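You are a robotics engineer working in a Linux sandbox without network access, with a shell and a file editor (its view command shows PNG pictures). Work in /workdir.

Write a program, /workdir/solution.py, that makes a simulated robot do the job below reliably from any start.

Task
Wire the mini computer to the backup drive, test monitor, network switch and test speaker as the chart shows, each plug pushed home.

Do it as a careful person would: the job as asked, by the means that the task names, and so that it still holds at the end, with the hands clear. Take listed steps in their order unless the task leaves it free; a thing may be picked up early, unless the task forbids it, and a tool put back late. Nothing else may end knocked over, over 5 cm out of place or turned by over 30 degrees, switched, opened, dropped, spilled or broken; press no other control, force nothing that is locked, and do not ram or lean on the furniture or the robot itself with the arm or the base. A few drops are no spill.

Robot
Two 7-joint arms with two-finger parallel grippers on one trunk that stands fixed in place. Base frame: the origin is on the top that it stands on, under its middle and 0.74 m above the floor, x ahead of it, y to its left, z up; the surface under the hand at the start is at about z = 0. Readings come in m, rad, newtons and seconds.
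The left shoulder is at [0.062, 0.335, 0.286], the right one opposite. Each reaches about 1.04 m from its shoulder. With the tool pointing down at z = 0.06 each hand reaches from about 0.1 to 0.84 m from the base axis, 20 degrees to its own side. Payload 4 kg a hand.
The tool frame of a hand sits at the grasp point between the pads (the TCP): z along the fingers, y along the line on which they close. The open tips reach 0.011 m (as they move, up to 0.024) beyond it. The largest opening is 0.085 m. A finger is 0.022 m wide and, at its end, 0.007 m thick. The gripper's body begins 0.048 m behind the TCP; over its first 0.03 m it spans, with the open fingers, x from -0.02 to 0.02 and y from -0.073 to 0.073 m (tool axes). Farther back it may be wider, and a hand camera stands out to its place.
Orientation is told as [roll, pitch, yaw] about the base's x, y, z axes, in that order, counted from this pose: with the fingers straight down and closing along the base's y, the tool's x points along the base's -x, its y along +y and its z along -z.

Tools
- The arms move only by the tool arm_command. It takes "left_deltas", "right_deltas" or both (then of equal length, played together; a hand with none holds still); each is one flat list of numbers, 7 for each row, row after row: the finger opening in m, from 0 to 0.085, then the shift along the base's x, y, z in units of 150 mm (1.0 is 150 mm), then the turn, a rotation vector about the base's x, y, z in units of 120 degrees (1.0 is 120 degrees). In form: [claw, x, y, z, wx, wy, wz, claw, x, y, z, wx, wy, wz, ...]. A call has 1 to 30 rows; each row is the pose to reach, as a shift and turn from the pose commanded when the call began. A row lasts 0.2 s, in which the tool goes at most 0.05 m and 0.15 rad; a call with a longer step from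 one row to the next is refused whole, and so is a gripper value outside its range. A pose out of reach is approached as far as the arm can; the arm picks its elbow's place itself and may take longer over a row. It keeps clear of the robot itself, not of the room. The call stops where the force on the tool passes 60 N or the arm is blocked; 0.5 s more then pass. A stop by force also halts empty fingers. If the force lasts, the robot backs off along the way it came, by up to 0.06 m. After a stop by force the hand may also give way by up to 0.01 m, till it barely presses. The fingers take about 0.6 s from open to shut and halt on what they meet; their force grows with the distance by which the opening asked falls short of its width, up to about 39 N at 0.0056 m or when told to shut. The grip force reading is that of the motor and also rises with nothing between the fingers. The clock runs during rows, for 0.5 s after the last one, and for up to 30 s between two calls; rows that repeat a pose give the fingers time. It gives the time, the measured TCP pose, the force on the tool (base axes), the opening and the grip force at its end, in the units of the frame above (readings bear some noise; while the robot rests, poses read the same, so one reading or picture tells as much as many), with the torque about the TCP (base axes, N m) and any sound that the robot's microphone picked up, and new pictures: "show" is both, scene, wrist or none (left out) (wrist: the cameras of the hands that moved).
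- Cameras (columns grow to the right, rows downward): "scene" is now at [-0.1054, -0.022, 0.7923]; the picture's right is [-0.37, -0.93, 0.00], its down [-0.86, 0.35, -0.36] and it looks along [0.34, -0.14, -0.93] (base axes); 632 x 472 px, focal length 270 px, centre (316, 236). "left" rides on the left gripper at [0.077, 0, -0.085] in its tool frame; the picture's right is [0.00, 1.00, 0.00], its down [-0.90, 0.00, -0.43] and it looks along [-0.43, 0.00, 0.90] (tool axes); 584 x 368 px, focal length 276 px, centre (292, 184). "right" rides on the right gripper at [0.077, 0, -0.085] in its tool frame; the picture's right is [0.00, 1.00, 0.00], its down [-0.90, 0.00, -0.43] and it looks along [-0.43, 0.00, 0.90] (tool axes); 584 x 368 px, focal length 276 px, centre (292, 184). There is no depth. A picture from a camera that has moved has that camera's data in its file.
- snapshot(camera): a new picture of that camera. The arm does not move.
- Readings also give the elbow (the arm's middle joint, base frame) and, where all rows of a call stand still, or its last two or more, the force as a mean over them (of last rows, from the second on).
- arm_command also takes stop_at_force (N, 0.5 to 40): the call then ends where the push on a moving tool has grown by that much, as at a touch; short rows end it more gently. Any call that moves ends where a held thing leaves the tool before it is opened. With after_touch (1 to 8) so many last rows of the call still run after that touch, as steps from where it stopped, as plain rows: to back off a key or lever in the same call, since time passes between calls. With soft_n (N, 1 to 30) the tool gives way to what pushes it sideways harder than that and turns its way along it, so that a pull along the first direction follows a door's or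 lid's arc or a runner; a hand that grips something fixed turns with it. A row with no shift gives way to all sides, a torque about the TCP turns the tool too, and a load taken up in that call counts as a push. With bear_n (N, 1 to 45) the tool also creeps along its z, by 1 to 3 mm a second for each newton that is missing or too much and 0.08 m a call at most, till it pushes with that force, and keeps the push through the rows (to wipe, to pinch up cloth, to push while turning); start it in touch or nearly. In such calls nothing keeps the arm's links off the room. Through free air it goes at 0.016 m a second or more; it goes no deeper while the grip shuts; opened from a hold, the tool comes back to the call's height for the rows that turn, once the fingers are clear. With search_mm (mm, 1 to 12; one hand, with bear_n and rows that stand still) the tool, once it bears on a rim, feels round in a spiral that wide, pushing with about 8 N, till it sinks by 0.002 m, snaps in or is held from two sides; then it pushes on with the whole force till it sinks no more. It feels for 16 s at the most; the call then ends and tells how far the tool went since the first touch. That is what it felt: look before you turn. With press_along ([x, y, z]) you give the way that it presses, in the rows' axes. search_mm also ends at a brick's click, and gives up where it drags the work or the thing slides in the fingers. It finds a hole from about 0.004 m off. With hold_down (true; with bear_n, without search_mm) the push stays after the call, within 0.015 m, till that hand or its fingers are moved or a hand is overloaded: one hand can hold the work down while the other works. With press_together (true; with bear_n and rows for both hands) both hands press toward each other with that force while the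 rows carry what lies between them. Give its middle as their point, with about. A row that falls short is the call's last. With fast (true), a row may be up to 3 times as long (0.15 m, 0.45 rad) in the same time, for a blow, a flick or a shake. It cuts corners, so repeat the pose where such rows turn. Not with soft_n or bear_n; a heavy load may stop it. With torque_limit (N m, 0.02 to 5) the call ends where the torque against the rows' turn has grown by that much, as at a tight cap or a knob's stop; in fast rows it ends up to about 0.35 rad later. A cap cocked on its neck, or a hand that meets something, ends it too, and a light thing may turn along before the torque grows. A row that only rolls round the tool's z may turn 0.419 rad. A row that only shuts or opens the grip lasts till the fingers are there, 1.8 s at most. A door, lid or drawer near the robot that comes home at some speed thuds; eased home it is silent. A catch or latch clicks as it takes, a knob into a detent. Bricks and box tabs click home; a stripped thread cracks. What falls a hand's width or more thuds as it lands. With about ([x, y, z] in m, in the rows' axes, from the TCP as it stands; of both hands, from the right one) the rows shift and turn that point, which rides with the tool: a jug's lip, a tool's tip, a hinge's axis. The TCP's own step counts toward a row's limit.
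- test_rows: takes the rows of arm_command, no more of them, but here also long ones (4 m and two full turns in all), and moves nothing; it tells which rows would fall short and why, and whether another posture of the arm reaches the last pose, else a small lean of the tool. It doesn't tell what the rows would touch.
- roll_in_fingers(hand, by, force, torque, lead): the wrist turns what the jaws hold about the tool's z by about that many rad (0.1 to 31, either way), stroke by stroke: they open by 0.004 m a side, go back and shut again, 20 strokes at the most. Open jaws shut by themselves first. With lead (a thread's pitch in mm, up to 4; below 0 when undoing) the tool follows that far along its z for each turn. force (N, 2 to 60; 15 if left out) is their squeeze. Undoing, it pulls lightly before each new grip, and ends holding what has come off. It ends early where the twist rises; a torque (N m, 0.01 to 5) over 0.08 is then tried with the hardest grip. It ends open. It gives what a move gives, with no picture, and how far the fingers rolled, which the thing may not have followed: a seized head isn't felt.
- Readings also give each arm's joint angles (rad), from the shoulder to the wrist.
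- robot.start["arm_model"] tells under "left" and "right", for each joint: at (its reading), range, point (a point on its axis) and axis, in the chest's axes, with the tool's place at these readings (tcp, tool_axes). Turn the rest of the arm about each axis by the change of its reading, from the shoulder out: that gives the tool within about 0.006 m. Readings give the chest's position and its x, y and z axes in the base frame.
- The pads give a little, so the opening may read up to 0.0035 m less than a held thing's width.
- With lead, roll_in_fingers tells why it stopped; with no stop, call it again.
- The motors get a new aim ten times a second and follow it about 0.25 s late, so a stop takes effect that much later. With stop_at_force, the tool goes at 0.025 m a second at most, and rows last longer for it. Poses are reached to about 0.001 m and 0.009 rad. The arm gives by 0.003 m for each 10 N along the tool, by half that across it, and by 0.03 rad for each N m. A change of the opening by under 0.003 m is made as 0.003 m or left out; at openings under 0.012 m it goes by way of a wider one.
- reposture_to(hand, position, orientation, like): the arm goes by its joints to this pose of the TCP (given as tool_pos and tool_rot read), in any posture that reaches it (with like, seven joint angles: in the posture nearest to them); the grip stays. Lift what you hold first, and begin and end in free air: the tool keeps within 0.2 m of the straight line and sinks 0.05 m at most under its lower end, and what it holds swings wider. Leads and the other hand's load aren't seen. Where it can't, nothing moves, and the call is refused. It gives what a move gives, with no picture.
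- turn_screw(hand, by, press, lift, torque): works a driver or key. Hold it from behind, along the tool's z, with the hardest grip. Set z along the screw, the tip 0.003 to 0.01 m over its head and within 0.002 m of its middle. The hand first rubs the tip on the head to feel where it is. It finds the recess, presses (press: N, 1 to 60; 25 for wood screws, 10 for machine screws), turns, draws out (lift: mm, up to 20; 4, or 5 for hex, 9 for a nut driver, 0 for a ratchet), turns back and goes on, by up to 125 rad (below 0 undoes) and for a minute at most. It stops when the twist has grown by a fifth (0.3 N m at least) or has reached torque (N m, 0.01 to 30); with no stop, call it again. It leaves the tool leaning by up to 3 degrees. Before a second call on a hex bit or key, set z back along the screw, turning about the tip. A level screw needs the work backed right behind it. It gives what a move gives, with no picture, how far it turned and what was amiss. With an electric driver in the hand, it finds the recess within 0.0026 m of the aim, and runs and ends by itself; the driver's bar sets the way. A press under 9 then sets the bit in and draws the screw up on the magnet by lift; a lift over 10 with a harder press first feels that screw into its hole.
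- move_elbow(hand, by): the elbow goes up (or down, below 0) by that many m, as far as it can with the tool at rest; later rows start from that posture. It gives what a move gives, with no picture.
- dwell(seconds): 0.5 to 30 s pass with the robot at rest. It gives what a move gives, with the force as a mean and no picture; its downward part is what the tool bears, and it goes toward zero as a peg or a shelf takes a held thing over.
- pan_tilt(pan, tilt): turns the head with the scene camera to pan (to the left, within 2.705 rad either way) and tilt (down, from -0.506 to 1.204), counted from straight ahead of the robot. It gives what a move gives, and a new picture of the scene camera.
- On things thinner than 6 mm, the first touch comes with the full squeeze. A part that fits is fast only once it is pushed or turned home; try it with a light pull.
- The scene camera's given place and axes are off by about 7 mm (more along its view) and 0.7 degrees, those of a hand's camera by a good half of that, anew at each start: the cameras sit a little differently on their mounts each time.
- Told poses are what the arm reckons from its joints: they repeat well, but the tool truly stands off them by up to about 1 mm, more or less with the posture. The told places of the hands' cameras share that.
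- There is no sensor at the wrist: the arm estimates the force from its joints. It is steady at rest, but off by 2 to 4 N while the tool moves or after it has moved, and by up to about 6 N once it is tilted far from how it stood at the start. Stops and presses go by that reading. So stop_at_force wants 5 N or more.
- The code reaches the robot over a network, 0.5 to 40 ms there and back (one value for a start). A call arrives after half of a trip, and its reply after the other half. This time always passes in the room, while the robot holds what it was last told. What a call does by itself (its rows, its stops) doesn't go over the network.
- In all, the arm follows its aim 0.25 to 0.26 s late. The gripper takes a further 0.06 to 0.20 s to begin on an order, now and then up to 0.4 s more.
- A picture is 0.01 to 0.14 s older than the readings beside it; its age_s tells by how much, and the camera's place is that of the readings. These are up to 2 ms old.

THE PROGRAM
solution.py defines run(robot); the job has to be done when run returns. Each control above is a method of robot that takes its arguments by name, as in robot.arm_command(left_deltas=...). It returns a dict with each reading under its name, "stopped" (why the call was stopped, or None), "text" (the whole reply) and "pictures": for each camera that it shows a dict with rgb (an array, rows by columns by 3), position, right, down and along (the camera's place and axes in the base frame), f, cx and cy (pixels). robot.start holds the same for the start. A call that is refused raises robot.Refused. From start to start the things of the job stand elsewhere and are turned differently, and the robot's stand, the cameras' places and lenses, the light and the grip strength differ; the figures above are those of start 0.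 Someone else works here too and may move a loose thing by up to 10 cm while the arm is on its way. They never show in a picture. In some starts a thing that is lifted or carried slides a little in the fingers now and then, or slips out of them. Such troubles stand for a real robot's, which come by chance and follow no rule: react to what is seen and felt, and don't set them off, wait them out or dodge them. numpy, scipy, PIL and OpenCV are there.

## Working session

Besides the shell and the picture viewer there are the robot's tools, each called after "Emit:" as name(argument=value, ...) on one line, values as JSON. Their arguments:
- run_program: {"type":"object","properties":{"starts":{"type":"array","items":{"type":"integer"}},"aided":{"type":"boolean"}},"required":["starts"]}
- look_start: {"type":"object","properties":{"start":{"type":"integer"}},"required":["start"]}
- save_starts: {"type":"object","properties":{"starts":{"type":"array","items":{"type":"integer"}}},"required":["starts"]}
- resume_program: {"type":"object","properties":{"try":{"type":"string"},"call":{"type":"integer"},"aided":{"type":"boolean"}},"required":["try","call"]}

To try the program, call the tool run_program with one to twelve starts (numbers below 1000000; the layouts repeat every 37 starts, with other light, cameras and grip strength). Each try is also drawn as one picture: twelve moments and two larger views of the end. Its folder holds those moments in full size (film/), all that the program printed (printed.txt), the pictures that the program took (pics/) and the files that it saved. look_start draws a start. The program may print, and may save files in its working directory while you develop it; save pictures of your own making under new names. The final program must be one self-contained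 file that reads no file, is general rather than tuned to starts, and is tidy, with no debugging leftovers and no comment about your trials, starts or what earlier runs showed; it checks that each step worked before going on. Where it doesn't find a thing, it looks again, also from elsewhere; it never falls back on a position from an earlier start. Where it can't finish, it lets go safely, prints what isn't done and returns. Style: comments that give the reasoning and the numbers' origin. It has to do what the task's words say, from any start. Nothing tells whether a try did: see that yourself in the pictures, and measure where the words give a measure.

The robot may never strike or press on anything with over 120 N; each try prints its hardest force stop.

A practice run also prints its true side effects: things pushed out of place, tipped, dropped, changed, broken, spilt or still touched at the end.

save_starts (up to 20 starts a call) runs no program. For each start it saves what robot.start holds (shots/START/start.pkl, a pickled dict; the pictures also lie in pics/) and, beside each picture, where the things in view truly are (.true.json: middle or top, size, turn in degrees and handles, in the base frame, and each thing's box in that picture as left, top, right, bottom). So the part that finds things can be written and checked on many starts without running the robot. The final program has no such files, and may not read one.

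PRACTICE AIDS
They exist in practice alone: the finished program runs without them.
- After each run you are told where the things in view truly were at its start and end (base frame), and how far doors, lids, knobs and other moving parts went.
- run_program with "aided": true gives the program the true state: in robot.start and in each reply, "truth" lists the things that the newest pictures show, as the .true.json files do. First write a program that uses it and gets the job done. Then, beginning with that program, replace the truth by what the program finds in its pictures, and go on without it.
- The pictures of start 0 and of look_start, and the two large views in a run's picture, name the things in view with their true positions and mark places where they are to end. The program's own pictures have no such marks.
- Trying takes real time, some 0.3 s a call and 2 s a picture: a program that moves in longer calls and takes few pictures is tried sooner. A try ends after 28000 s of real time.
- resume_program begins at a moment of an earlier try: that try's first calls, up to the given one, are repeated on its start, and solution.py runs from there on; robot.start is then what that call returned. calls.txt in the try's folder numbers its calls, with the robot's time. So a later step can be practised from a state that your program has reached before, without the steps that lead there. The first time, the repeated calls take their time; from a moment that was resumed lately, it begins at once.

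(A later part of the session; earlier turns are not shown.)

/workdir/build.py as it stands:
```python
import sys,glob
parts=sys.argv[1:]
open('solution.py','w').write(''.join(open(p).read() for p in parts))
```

View /tmp/s23.png

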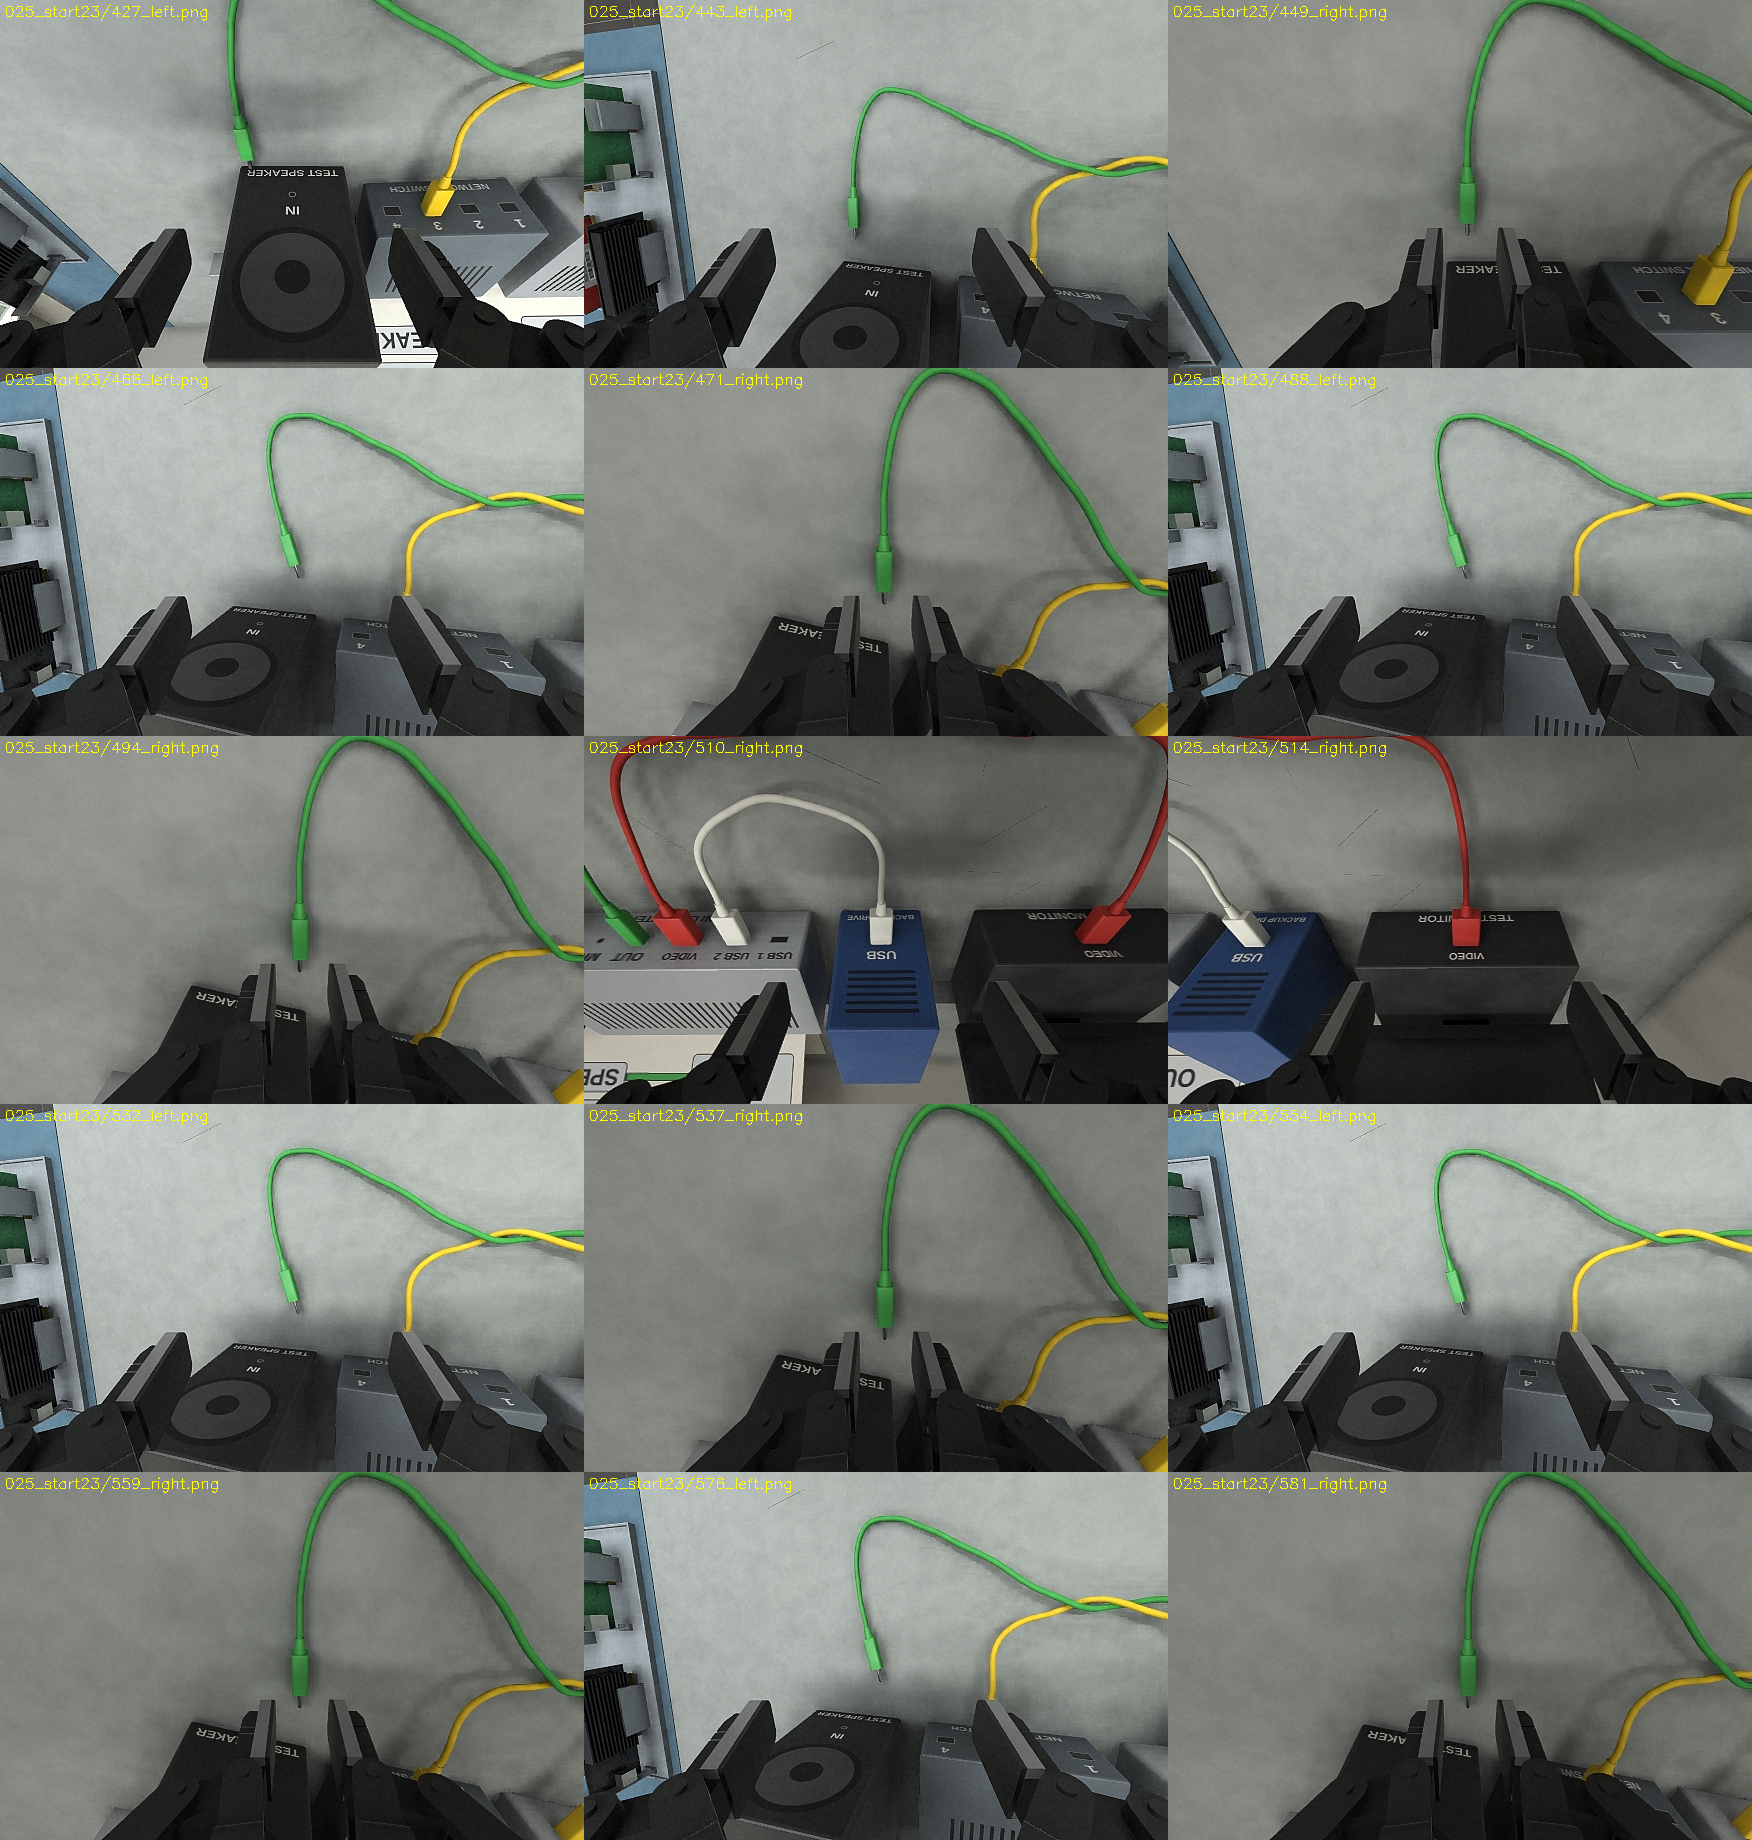

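View /tmp/s23b.png

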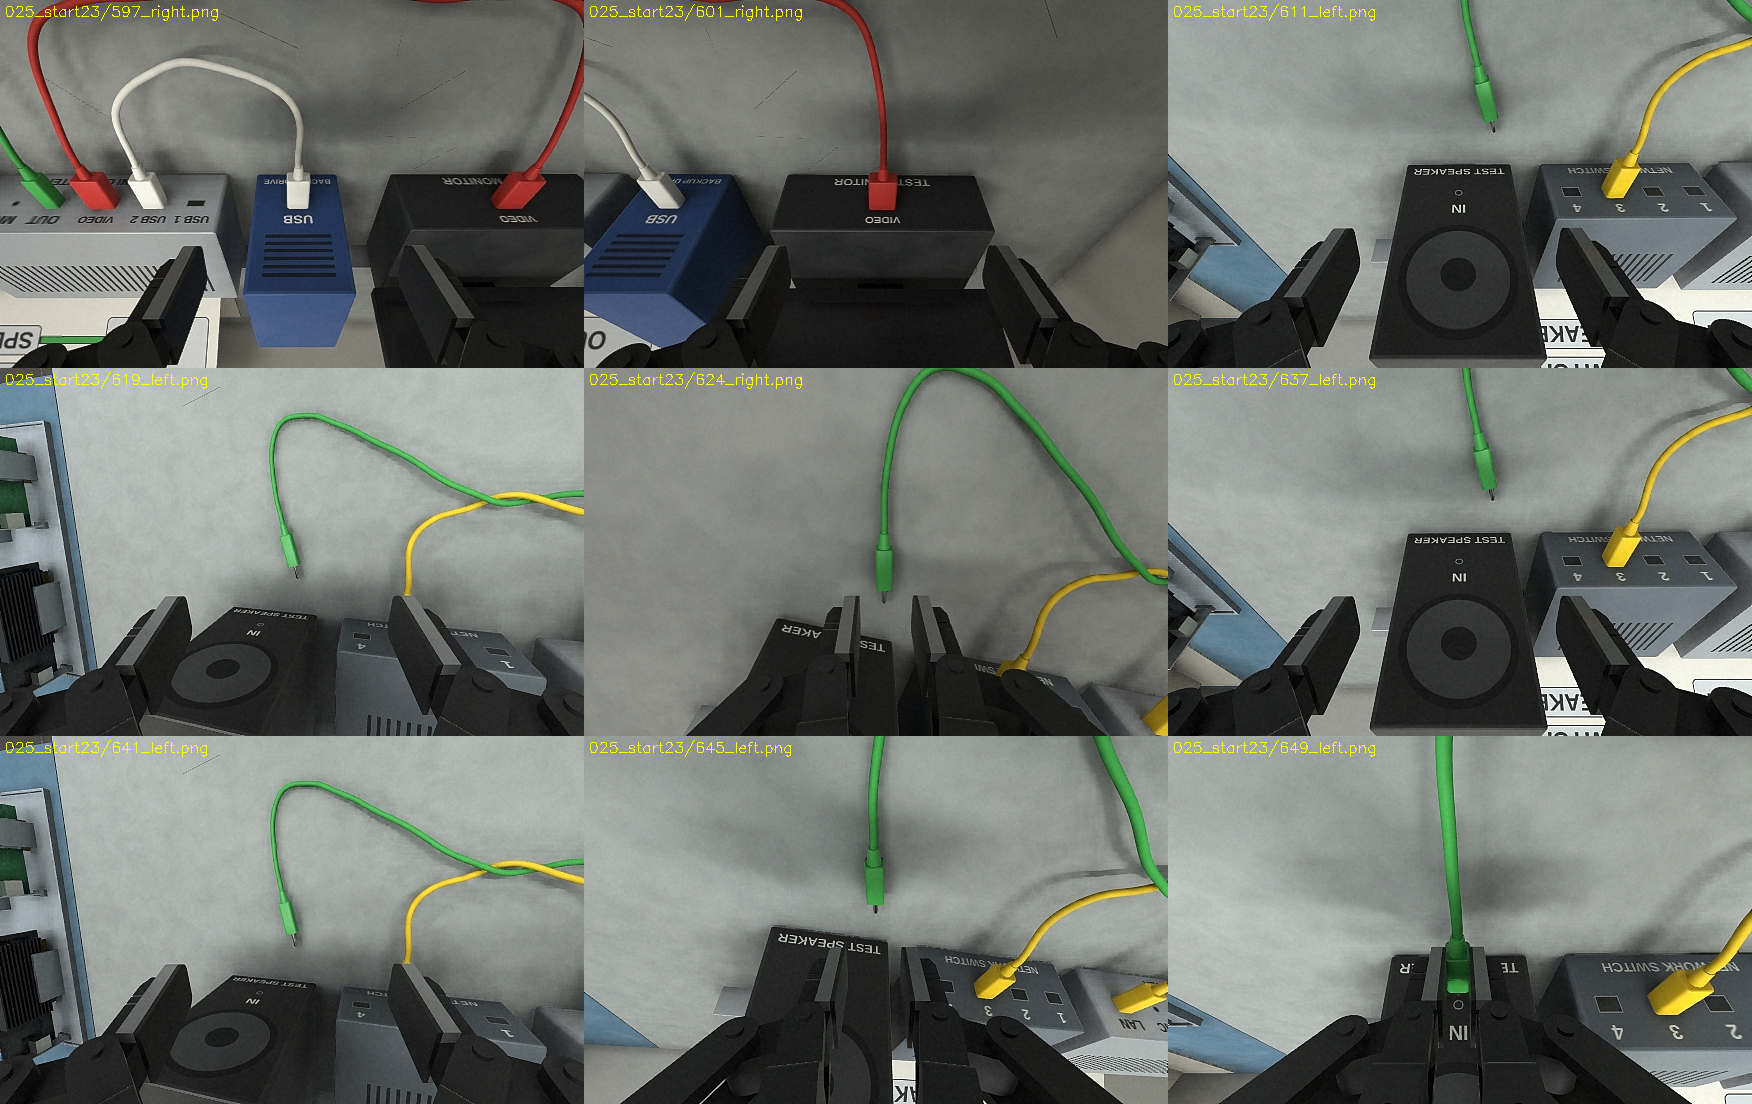

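```bash
cd /workdir; sed -n 860,938p solution.py; sed -n 1022,1314p solution.py; ls; ls src; cat mk.sh
```

```text
# ----------------------------------------------------------- ways to hold a plug
CARRY_HEIGHT = 0.075    # of a carried plug: the fingertips pass over plugs that are in their sockets
HOVER = 0.06            # from this far above its grip a hand sees a plug clear of its fingers
APPROACH = 0.015        # from this far before the socket, it shows between the fingers
ON_CABLE = 0.055        # this far behind a body's front, the pads have the bare cable between them


def on_socket(frame):
    """Whether a plug's pose is at the height of the sockets rather than on the table."""
    return frame[2, 3] > SOCKET_HEIGHT / 2


class Grip(collections.namedtuple("Grip", "hand colour lean back clearance gap")):
    """The pads' middle is back from the body's front; the fingertips keep a clearance to the table
    and come down a gap away from the body."""

    @property
    def tool(self):
        """The tool's pose in the plug's frame."""
        lean = np.radians(self.lean)
        # The fingertips are 22 mm wide, with corners rounded by 4 mm.
        below_axis = LEADS[self.colour].height / 2 - self.clearance - 0.007 * abs(np.sin(lean))
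        return pose(-self.back, lean=self.lean) @ DOWN @ pose(z=below_axis / np.cos(lean) - FINGERTIP)

    @property
    def opening(self):
        return LEADS[self.colour].width + 2 * self.gap

    def crowding(self, plug, covered):
        """How many cables' worth of the covered table points (1 mm apart) lie in the fingers' way."""
        x, y, _ = place(inv(plug), covered).T
        swept = (np.abs(x + self.back) < 0.013) & (np.abs(y) < self.opening / 2 + 0.009)
        # High fingertips pass over cables that lie on the table, but not over hanging ones or over plugs.
        return swept.sum() / 50 * (0.3 if self.clearance > 0.004 else 1) + 2 * np.any(covered[swept, 2] > CABLE)


def grips(hand, colour, start, target, by_cable):
    """The grips worth trying on a way, each with a penalty for how far it is from the best one."""
    if by_cable:
        choices = range(-40, 41, 10), (ON_CABLE,), (0.001,)
    elif on_socket(start) or on_socket(target):
        # The pads stay behind the body's front, and reach as far below its axis as they can.
        choices = range(-10, 31, 5), (0.020, 0.025, 0.015), (-0.003 if on_socket(start) else 0.001,)
    else:
        choices = range(-40, 41, 10), (0.015, 0.024, 0.006), (0.001, 0.0052)
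    for lean, back, clearance, gap in itertools.product(*choices, (0.007, 0.0035)):
        penalty = ((lean - 7) / 22) ** 2 + 0.3 * (back != choices[1][0]) + 0.5 * (clearance > 0.001)
        yield penalty + 0.3 * (gap < 0.007), Grip(hand, colour, lean, back, clearance, gap)


class Leg(collections.namedtuple("Leg", "grip start target detour")):
    """A plug's way from one pose to another in one grip; the detour keeps it off the devices."""

    @property
    def way(self):
        """The plug's stops: it leaves backwards, as it may touch a device, and enters a socket straight."""
        last = [self.target]
        if on_socket(self.target):
            if on_socket(self.start):
                return [self.start, self.target]
            last.insert(0, self.target @ pose(-LEADS[self.grip.colour].tip - APPROACH))
        high = [at_height(pose(-0.012) @ self.start, CARRY_HEIGHT), at_height(last[0], CARRY_HEIGHT)]
        if self.detour:
            high[1:1] = [pose(-self.detour) @ frame for frame in high]
        return [self.start, *high, *last]


def tool_stops(legs):
    """The tool's stops from above the plug to the end of the last leg."""
    stops = [frame @ leg.grip.tool for leg in legs for frame in leg.way]
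    return [pose(z=HOVER) @ stops[0], *stops]


# ------------------------------------------------------------ finding things
FOUND_FRONT = 0.45      # a front matches by 0.6 or more, other print by 0.3 at most
FOUND_PLUG = 0.55       # a plug in full sight matches by 0.65 or more, a bend of cable by 0.4
TABLE, TABLE_REACH = pose(0.25, -0.08), 600     # the square (mm) of table that is mapped

        seeming = -0.0005 if end.colour == "white" else 0.0013 * (DEVICES[end.device].ink > 0)
        return gaps[np.argmax(matches)] + seeming if max(matches) > 0.3 else np.inf

    def on_table(self, frame):
        """Whether a place lies before the row of devices, rather than on the next table."""
        ys = [device[1, 3] for device in self.devices.values()]
        return min(ys) - 0.18 < frame[1, 3] < max(ys) + 0.2

    def missing(self, colour):
        return 2 - sum(end.colour == colour for end in self.seated)

    def scan(self, target, lean=-15, least=FOUND_PLUG):
        """Looks down on a place and notes the loose plugs and the cables round it."""
        view = self.look_at(at_height(target, 0), lean, 0.27)
        self.hide_devices(view)
        shares = colour_maps(view)
        sight = table_map(view, view.free, TABLE, 0.004, TABLE_REACH) > 0.9
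        for colour, share in shares.items():
            self.cover[colour][sight] = table_map(view, share, TABLE, 0.004, TABLE_REACH)[sight] > 0.6
            found = [frame for frame, match in find_plugs(view, share, colour, target, 170)
                     if match > least and self.on_table(frame)]
            unseen = [frame for frame in self.loose[colour]
                      if all(distance(frame, new) > 0.025 for new in found) and distance(frame, target) > 0.1]
            self.loose[colour] = (found + unseen)[:self.missing(colour)]

    def covered(self, colours):
        """The table points, 1 mm apart, on which these leads lie."""
        rows, columns = np.nonzero(np.any([self.cover[colour] for colour in colours], axis=0))
        return np.c_[columns - TABLE_REACH, rows - TABLE_REACH, 0 * rows] / 1000 + TABLE[:3, 3]

    def sweep(self, colours):
        """Looks all over the table, from several sides, until the loose plugs of these colours are known."""
        ys = [device[1, 3] for device in self.devices.values()]
        rounds = [(0.29, -15, FOUND_PLUG), (0.33, 10, FOUND_PLUG), (0.18, -25, FOUND_PLUG), (0.28, -5, 0.42)]
        for number, (x, lean, least) in enumerate(rounds):
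            for y in np.linspace(min(ys) + 0.03, max(ys) - 0.03, 4 + number % 2)[::1 if number % 2 == 0 else -1]:
                if all(len(self.loose[colour]) == self.missing(colour) for colour in colours):
                    return
                with contextlib.suppress(Setback):
                    self.scan(pose(x, y), lean, least)
        if any(len(self.loose[colour]) < self.missing(colour) for colour in colours):
            raise Setback("a plug is nowhere to be seen")

    def plug_for(self, end):
        """Of a lead's loose plugs, the left one goes to the left socket."""
        ends = sorted((other for other in self.ends if other.colour == end.colour and other not in self.seated),
                      key=lambda other: self.socket(other)[1, 3])
        return sorted(self.loose[end.colour], key=lambda frame: frame[1, 3])[ends.index(end)]

    def locate(self, end):
        """The plug for an end, freshly seen from straight above."""
        for _ in range(3):
            self.sweep([end.colour])
            expected = self.plug_for(end)
            self.scan(pose(*(expected @ pose(-BODY / 2))[:2, 3]))
            self.sweep([end.colour])
            if distance(self.plug_for(end), expected) < 0.04:
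                break
        return self.plug_for(end)


# ------------------------------------------------------------------ planning
class Loop:
    """The U that a lead makes between two poses of its plugs, seen from above."""

    def __init__(self, colour, near, far):
        back = pose(-LEADS[colour].depth)
        self.corners = np.array([near, near @ back, far @ back, far])[:, :2, 3]
        self.cable = np.concatenate([np.linspace(a, b, 30) for a, b in itertools.pairwise(self.corners)])
        self.hangs = on_socket(near)

    def hinders(self, plug):
        """How much it is in the way to another plug, from 0 to 1."""
        points = place(plug, box((0.005, -BODY / 2, -BODY - 0.005), [0], [0]))[:, :2]
        gaps = spatial.distance.cdist(points, self.cable).min(1)
        if self.hangs:      # then it also traps what lies within it
            gaps[beyond_outline(self.corners, points) < 0] /= 2
        return np.interp(gaps.min(), [0.018, 0.036], [1, 0])     # the open fingers reach 0.027 to each side


def cables_by(plug, covered, reach=0.016):
    """How many cables' worth of covered points lie this close to a body's axis: they may pass under it and tilt it.

    The plug's metal tip is left out, as it passes for white.
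    """
    x, y, _ = place(inv(plug), covered).T
    return np.sum((x > -BODY - 0.006) & (x < -0.003) & (np.abs(y) < reach)) / 60


def footprint(colour, plug):
    """Points 3 mm apart on the top of a plug, with its tip."""
    lead = LEADS[colour]
    across = np.linspace(-lead.width / 2, lead.width / 2, 6)
    return place(plug, box(np.arange(-BODY, lead.tip, 0.003), across, [lead.height / 2]))


class Planner(Lookout):
    """Chooses the next plug, and the hand, the grips and the way for it."""

    def __init__(self, robot):
        super().__init__(robot)
        self.failed = collections.defaultdict(list)     # for each end, the plans that came to nothing
        self.known = {}         # what has been worked out for the plan in the making

    def other_end(self, end):
        return next(other for other in self.ends if other.colour == end.colour and other != end)

    def where(self, end):
        """The pose of an end's plug; its socket stands in for one that has been lost from sight."""
        if end in self.seated or len(self.loose[end.colour]) < self.missing(end.colour):
            return self.socket(end)
        return self.plug_for(end)

    def lead_with(self, end, plug):
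        """An end's lead as it would lie with its plug there."""
        return Loop(end.colour, plug, self.where(self.other_end(end)))

    def in_way(self, end):
        """The ends of other leads whose loose plugs would come under this end's cable or leave
        the fingers no room, or whose cable lies across its plug; the nearest comes first."""
        if end in self.seated:
            return []
        plug, loop = self.where(end), self.lead_with(end, self.socket(end))
        narrow = Grip(None, end.colour, 0, 0.02, 0.001, 0.0035)
        others = [other for other in self.ends if other.colour != end.colour and other not in self.seated]
        return sorted((other for other in others if loop.hinders(self.where(other)) > 0.4
                       or narrow.crowding(plug, footprint(other.colour, self.where(other))) > 0
                       or cables_by(plug, self.covered([other.colour]), 0.003) > 0.25),
                      key=lambda other: distance(self.where(other), plug))

    def next_end(self, waiting):
        """The leads are finished in their order. But while something is in the way of the
        next end, later leads go into the computer, which clears the crowded table before it."""
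        early = [end for end in waiting if end.device == "computer" and self.other_end(end) in waiting]
        return next((end for end in waiting[:1] + early if not self.in_way(end)), waiting[0])

    def around(self, colour, plug):
        """The covered table points round a loose plug, without those of the plug itself and its root."""
        own = self.covered([colour])
        aside = np.abs(place(inv(plug), own)[:, 1]) > LEADS[colour].width / 2 + 0.002
        plugs = [footprint(kind, other) for kind in LEADS for other in self.loose[kind] if other is not plug]
        points = np.concatenate([own[aside], self.covered(set(LEADS) - {colour}), *plugs])
        return points[np.linalg.norm(points - plug[:3, 3], axis=1) < 0.09]

    def fits(self, grip, plug):
        """Whether a hand can stand at a plug's pose at all: a quick test before whole ways are tried."""
        key = grip.hand, grip.lean, grip.back, plug.tobytes()
            self.known[key] = self.can_stand(grip.hand, plug @ grip.tool, LEADS[grip.colour].width)

    def way_cost(self, legs):
        for leg in legs:
            aloft = through([frame for frame in leg.way if frame[2, 3] == CARRY_HEIGHT], 0.01)
            if aloft and self.in_solid([place(frame, [LEADS[leg.grip.colour].tip, 0, 0]) for frame in aloft], 0.005):
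                return np.inf
        return self.cost(legs[0].grip.hand, tool_stops(legs), legs[0].grip.opening)

    def best_leg(self, end, hand, start, targets, covered=np.empty((0, 3)), onward=(), by_cable=False):
        """The cheapest leg to one of the (penalty, target), with its cost and that of the legs that follow."""
        options = []
        for penalty, grip in grips(hand, end.colour, start, targets[0][1], by_cable):
            if not self.fits(grip, start):
                continue
            # What has failed counts against a grip, so that the next try differs.
            penalty += 4 * grip.crowding(start, covered) + sum(
                (legs[0].grip.back == grip.back) + 0.5 * (legs[0].grip.gap == grip.gap)
                + 0.5 * (legs[0].grip.lean == grip.lean) for legs in self.failed[end] if not on_socket(targets[0][1]))
            options += [(penalty + extra + 10 * detour, Leg(grip, start, target, detour))
                        for extra, target in targets for detour in (0, 0.04) if self.fits(grip, target)]
        costs = {}

        def cost(leg):
            key = leg.grip.lean, leg.grip.back, id(leg.target), leg.detour    # the rest hardly changes the reach
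            if key not in costs:
                costs[key] = self.way_cost([leg, *onward])
            return costs[key]

        return cheapest(options, cost)

    def spots(self, end, plug):
        """Places to set a plug down on that do not stretch its lead, with a penalty for each."""
        colour, socket = end.colour, self.socket(end)
        anchor = self.socket(self.other_end(end))
        # A lead is about 0.1 m longer than its sockets are apart; half of that may be used.
        span, tied = distance(anchor, socket), self.other_end(end) in self.seated
        cables = self.covered(set(LEADS) - {colour})
        plugs = [other for kind in LEADS for other in self.loose[kind] if other is not plug]
        for x, y, yaw in itertools.product(np.arange(-0.2, -0.049, 0.025), np.arange(-0.18, 0.181, 0.02),
                                           (0, -30, 30, -60, 60)):
            spot = pose(*socket[:2, 3] + [x, y], LEADS[colour].height / 2, yaw=yaw)
            stretch = tied * (distance(spot @ pose(-BODY), anchor @ pose(-BODY)) - span)
            if (self.on_table(spot) and stretch < 0.05
                    and not self.in_solid(place(spot, [[0.015, 0, 0], [-BODY, 0, 0]]), 0.012)):
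                # Other plugs may yet be dragged by some centimetres.
                near = sum(np.interp(distance(spot, other), [0.03, 0.045, 0.08], [5, 1, 0]) for other in plugs)
                tried = sum(distance(spot, legs[0].target) < 0.03 for legs in self.failed[end])
                spring = 40 * max(-stretch - 0.015, 0) + (yaw / 60) ** 2 * (1 + tied)    # a bent lead pushes back
                yield (5 * (distance(spot, plug) + distance(spot, socket)) + spring
                       + 3 * cables_by(spot, cables) + 2 * near + 2 * tried), spot

    def shift(self, end, plug):
        """The cost and the leg that leave a plug clear of the other leads, now and as they are plugged in."""
        others = [other for other in self.ends if other.colour != end.colour]
        loops = [self.lead_with(other, self.socket(other)) for other in others if other.device == "computer"]
        loops += [Loop(other.colour, self.socket(other), self.socket(self.other_end(other)))
                  for other in others if other.device == "computer"]
        victims = [self.where(other) for other in others if other not in self.seated]
        spots = []
        for penalty, spot in self.spots(end, plug):
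            own = self.lead_with(end, spot)
            trouble = sum(loop.hinders(spot) for loop in loops) + sum(map(own.hinders, victims))
            spots.append((penalty + 4 * trouble + 4 * (distance(spot, plug) < 0.02), spot))
        spots, covered = sorted(spots, key=first)[:12], self.around(end.colour, plug)
        best = min((self.best_leg(end, hand, plug, spots, covered) for hand in self.hands if spots),
                   key=first, default=(np.inf, None))
        return best if best[0] < np.inf or on_socket(plug) else min(self.tows(end, plug), key=first, default=best)

    def tows(self, end, plug):
        """The (cost, leg) that draw a plug back from the devices by its cable, where no hand gets at its body.

        The cable is followed from the plug in steps of 12 mm, and held as if the plug were right ahead.
        """
        points, frame = self.covered([end.colour]), plug @ pose(-BODY - 0.012)
        for step in range(12):
            x, y, _ = place(inv(frame), points).T
            onward = (np.abs(np.hypot(x, y) - 0.012) < 0.003) & (x < -0.007)
            if not onward.any():
                return
            x, y = x[onward].mean(), y[onward].mean()
            frame = frame @ pose(x, y, yaw=np.degrees(np.arctan2(-y, -x)))
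            start = frame @ pose(yaw=180 * (frame[0, 0] < 0)) @ pose(ON_CABLE)
            for hand in self.hands:
                yield self.best_leg(end, hand, start, [(0.3 * step, pose(-0.06) @ start)],
                                    self.around(end.colour, start), by_cable=True)

    def staged(self, end, plug, spot, sockets, covered):
        """The (cost, legs) that set a plug down at a spot and grip it anew, or leave it there for the other hand."""
        for hand, other in itertools.permutations(self.hands):
            onward_cost, onward = self.best_leg(end, hand, spot, sockets)
            if onward is None:
                continue
            cost, leg = self.best_leg(end, hand, plug, [(0, spot)], covered, [onward])
            # Once let go, a plug springs back from a turn, and some way from a shift too.
            sprung = pose(y=-0.03 * MIRROR[hand.side]) @ spot
            if leg is not None:
                yield 1 + cost + onward_cost / 2, [leg, onward]
            elif abs(heading(inv(plug) @ spot)) < 25 and self.best_leg(end, hand, sprung, sockets)[1]:
                cost, leg = self.best_leg(end, other, plug, [(0, spot)], covered)
                yield 3 + cost + onward_cost, [leg]

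    def plan(self, end, plug):
        """The legs that take a plug to its socket, or at least to a better place.

        One leg does where the plug lies flat and an arm can push it home in the grip that it picks it up with.
        """
        self.known.clear()
        # The audio plug is round, so the hand may lean sideways about it.
        rolls = (0, -15, 15, -30, 30, 40) if end.colour == "green" else (0,)
        sockets = [((roll / 20) ** 2, self.socket(end) @ pose(roll=roll)) for roll in rolls]
        if on_socket(plug):
            ways = [self.best_leg(end, hand, socket @ inv(self.socket(end)) @ plug, [(penalty, socket)])
                    for hand in self.hands for penalty, socket in sockets]
            return best_of([(cost, [leg]) for cost, leg in ways])
        covered = self.around(end.colour, plug)
        doubt = 2 * len(self.failed[end]) + 3 * cables_by(plug, self.covered(set(LEADS) - {end.colour}))
        ways = [self.best_leg(end, hand, plug, sockets, covered) for hand in self.hands]
        plans = [(cost + doubt, [leg]) for cost, leg in ways]
        for penalty, spot in sorted(self.spots(end, plug), key=first)[:200]:
            if penalty + 2 > min(map(first, plans)) or len(plans) > 14:
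                break
            plans += [(penalty + cost, legs) for cost, legs in self.staged(end, plug, spot, sockets, covered)]
        if min(map(first, plans)) > 9:      # cables hang over its body, or the fingers have no room there
            cost, leg = self.shift(end, plug)
            plans.append((cost + 5, [leg]))
        return best_of(plans)


def best_of(plans):
    """The legs of the cheapest of these (cost, legs)."""
    cost, legs = min(plans, key=first)
    if cost == np.inf:
        raise Setback("no arm can take the plug there")
    return legs


# ------------------------------------------------------------------ the work
FIRM_PUSH = 50          # N: a plug takes 45 at most, and a call is stopped at 60
FLUSH = 0.0008          # by this much a plug that is home may seem to stand out
LATCHED = 0.0018        # one that has not passed its catch stands out by 3 mm or more
# Aims at a socket, left and up: its mouth forgives 1.3 mm sideways, 1.2 mm too low and 3 mm too high.
AIMS = [(0, 0.0007), (0.0018, 0.0007), (-0.0018, 0.0007), (0, 0.0035), (0, -0.002)]

aims.pkl
ba1.py
ba2.py
ba3.py
base.py
build.py
dev.py
dims.py
ed.py
exp_a.py
exp_b.py
exp_c.py
exp_cable.py
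exp_common.py
exp_stop.py
exp_survey.py
exp_wedge.py
faces.py
fing.py
fing2.py
fing3.py
fingers.pkl
harness.py
helds.pkl
kin.py
lg.sh
m.py
m0.pkl
mk.sh
noise.py
off.py
out.txt
pics
probes.py
runs
shots
sm.sh
solution.py
solution_025.py
src
src_012
src_016
src_017
src_020
src_022
src_024
start0
t1.py
t10.py
t11.py
t12.py
t13.py
t14.py
t15.py
t16.py
t17.py
t18.py
t19.py
t2.py
t20.py
t21.py
t22.py
t23.py
t24.py
t25.py
t26.py
t27.py
t28.py
t3.py
t4.py
t5.py
t6.py
t7.py
t8.py
t9.py
util.py
v
10_geometry.py
20_arm.py
30_facts.py
40_camera.py
45_print.py
50_plugs.py
60_bench.py
70_grip.py
80_find.py
82_plan.py
84_work.py
python3 build.py src/[1-8]*.py "$@" probes.py harness.py && python3 -c "import solution"
```

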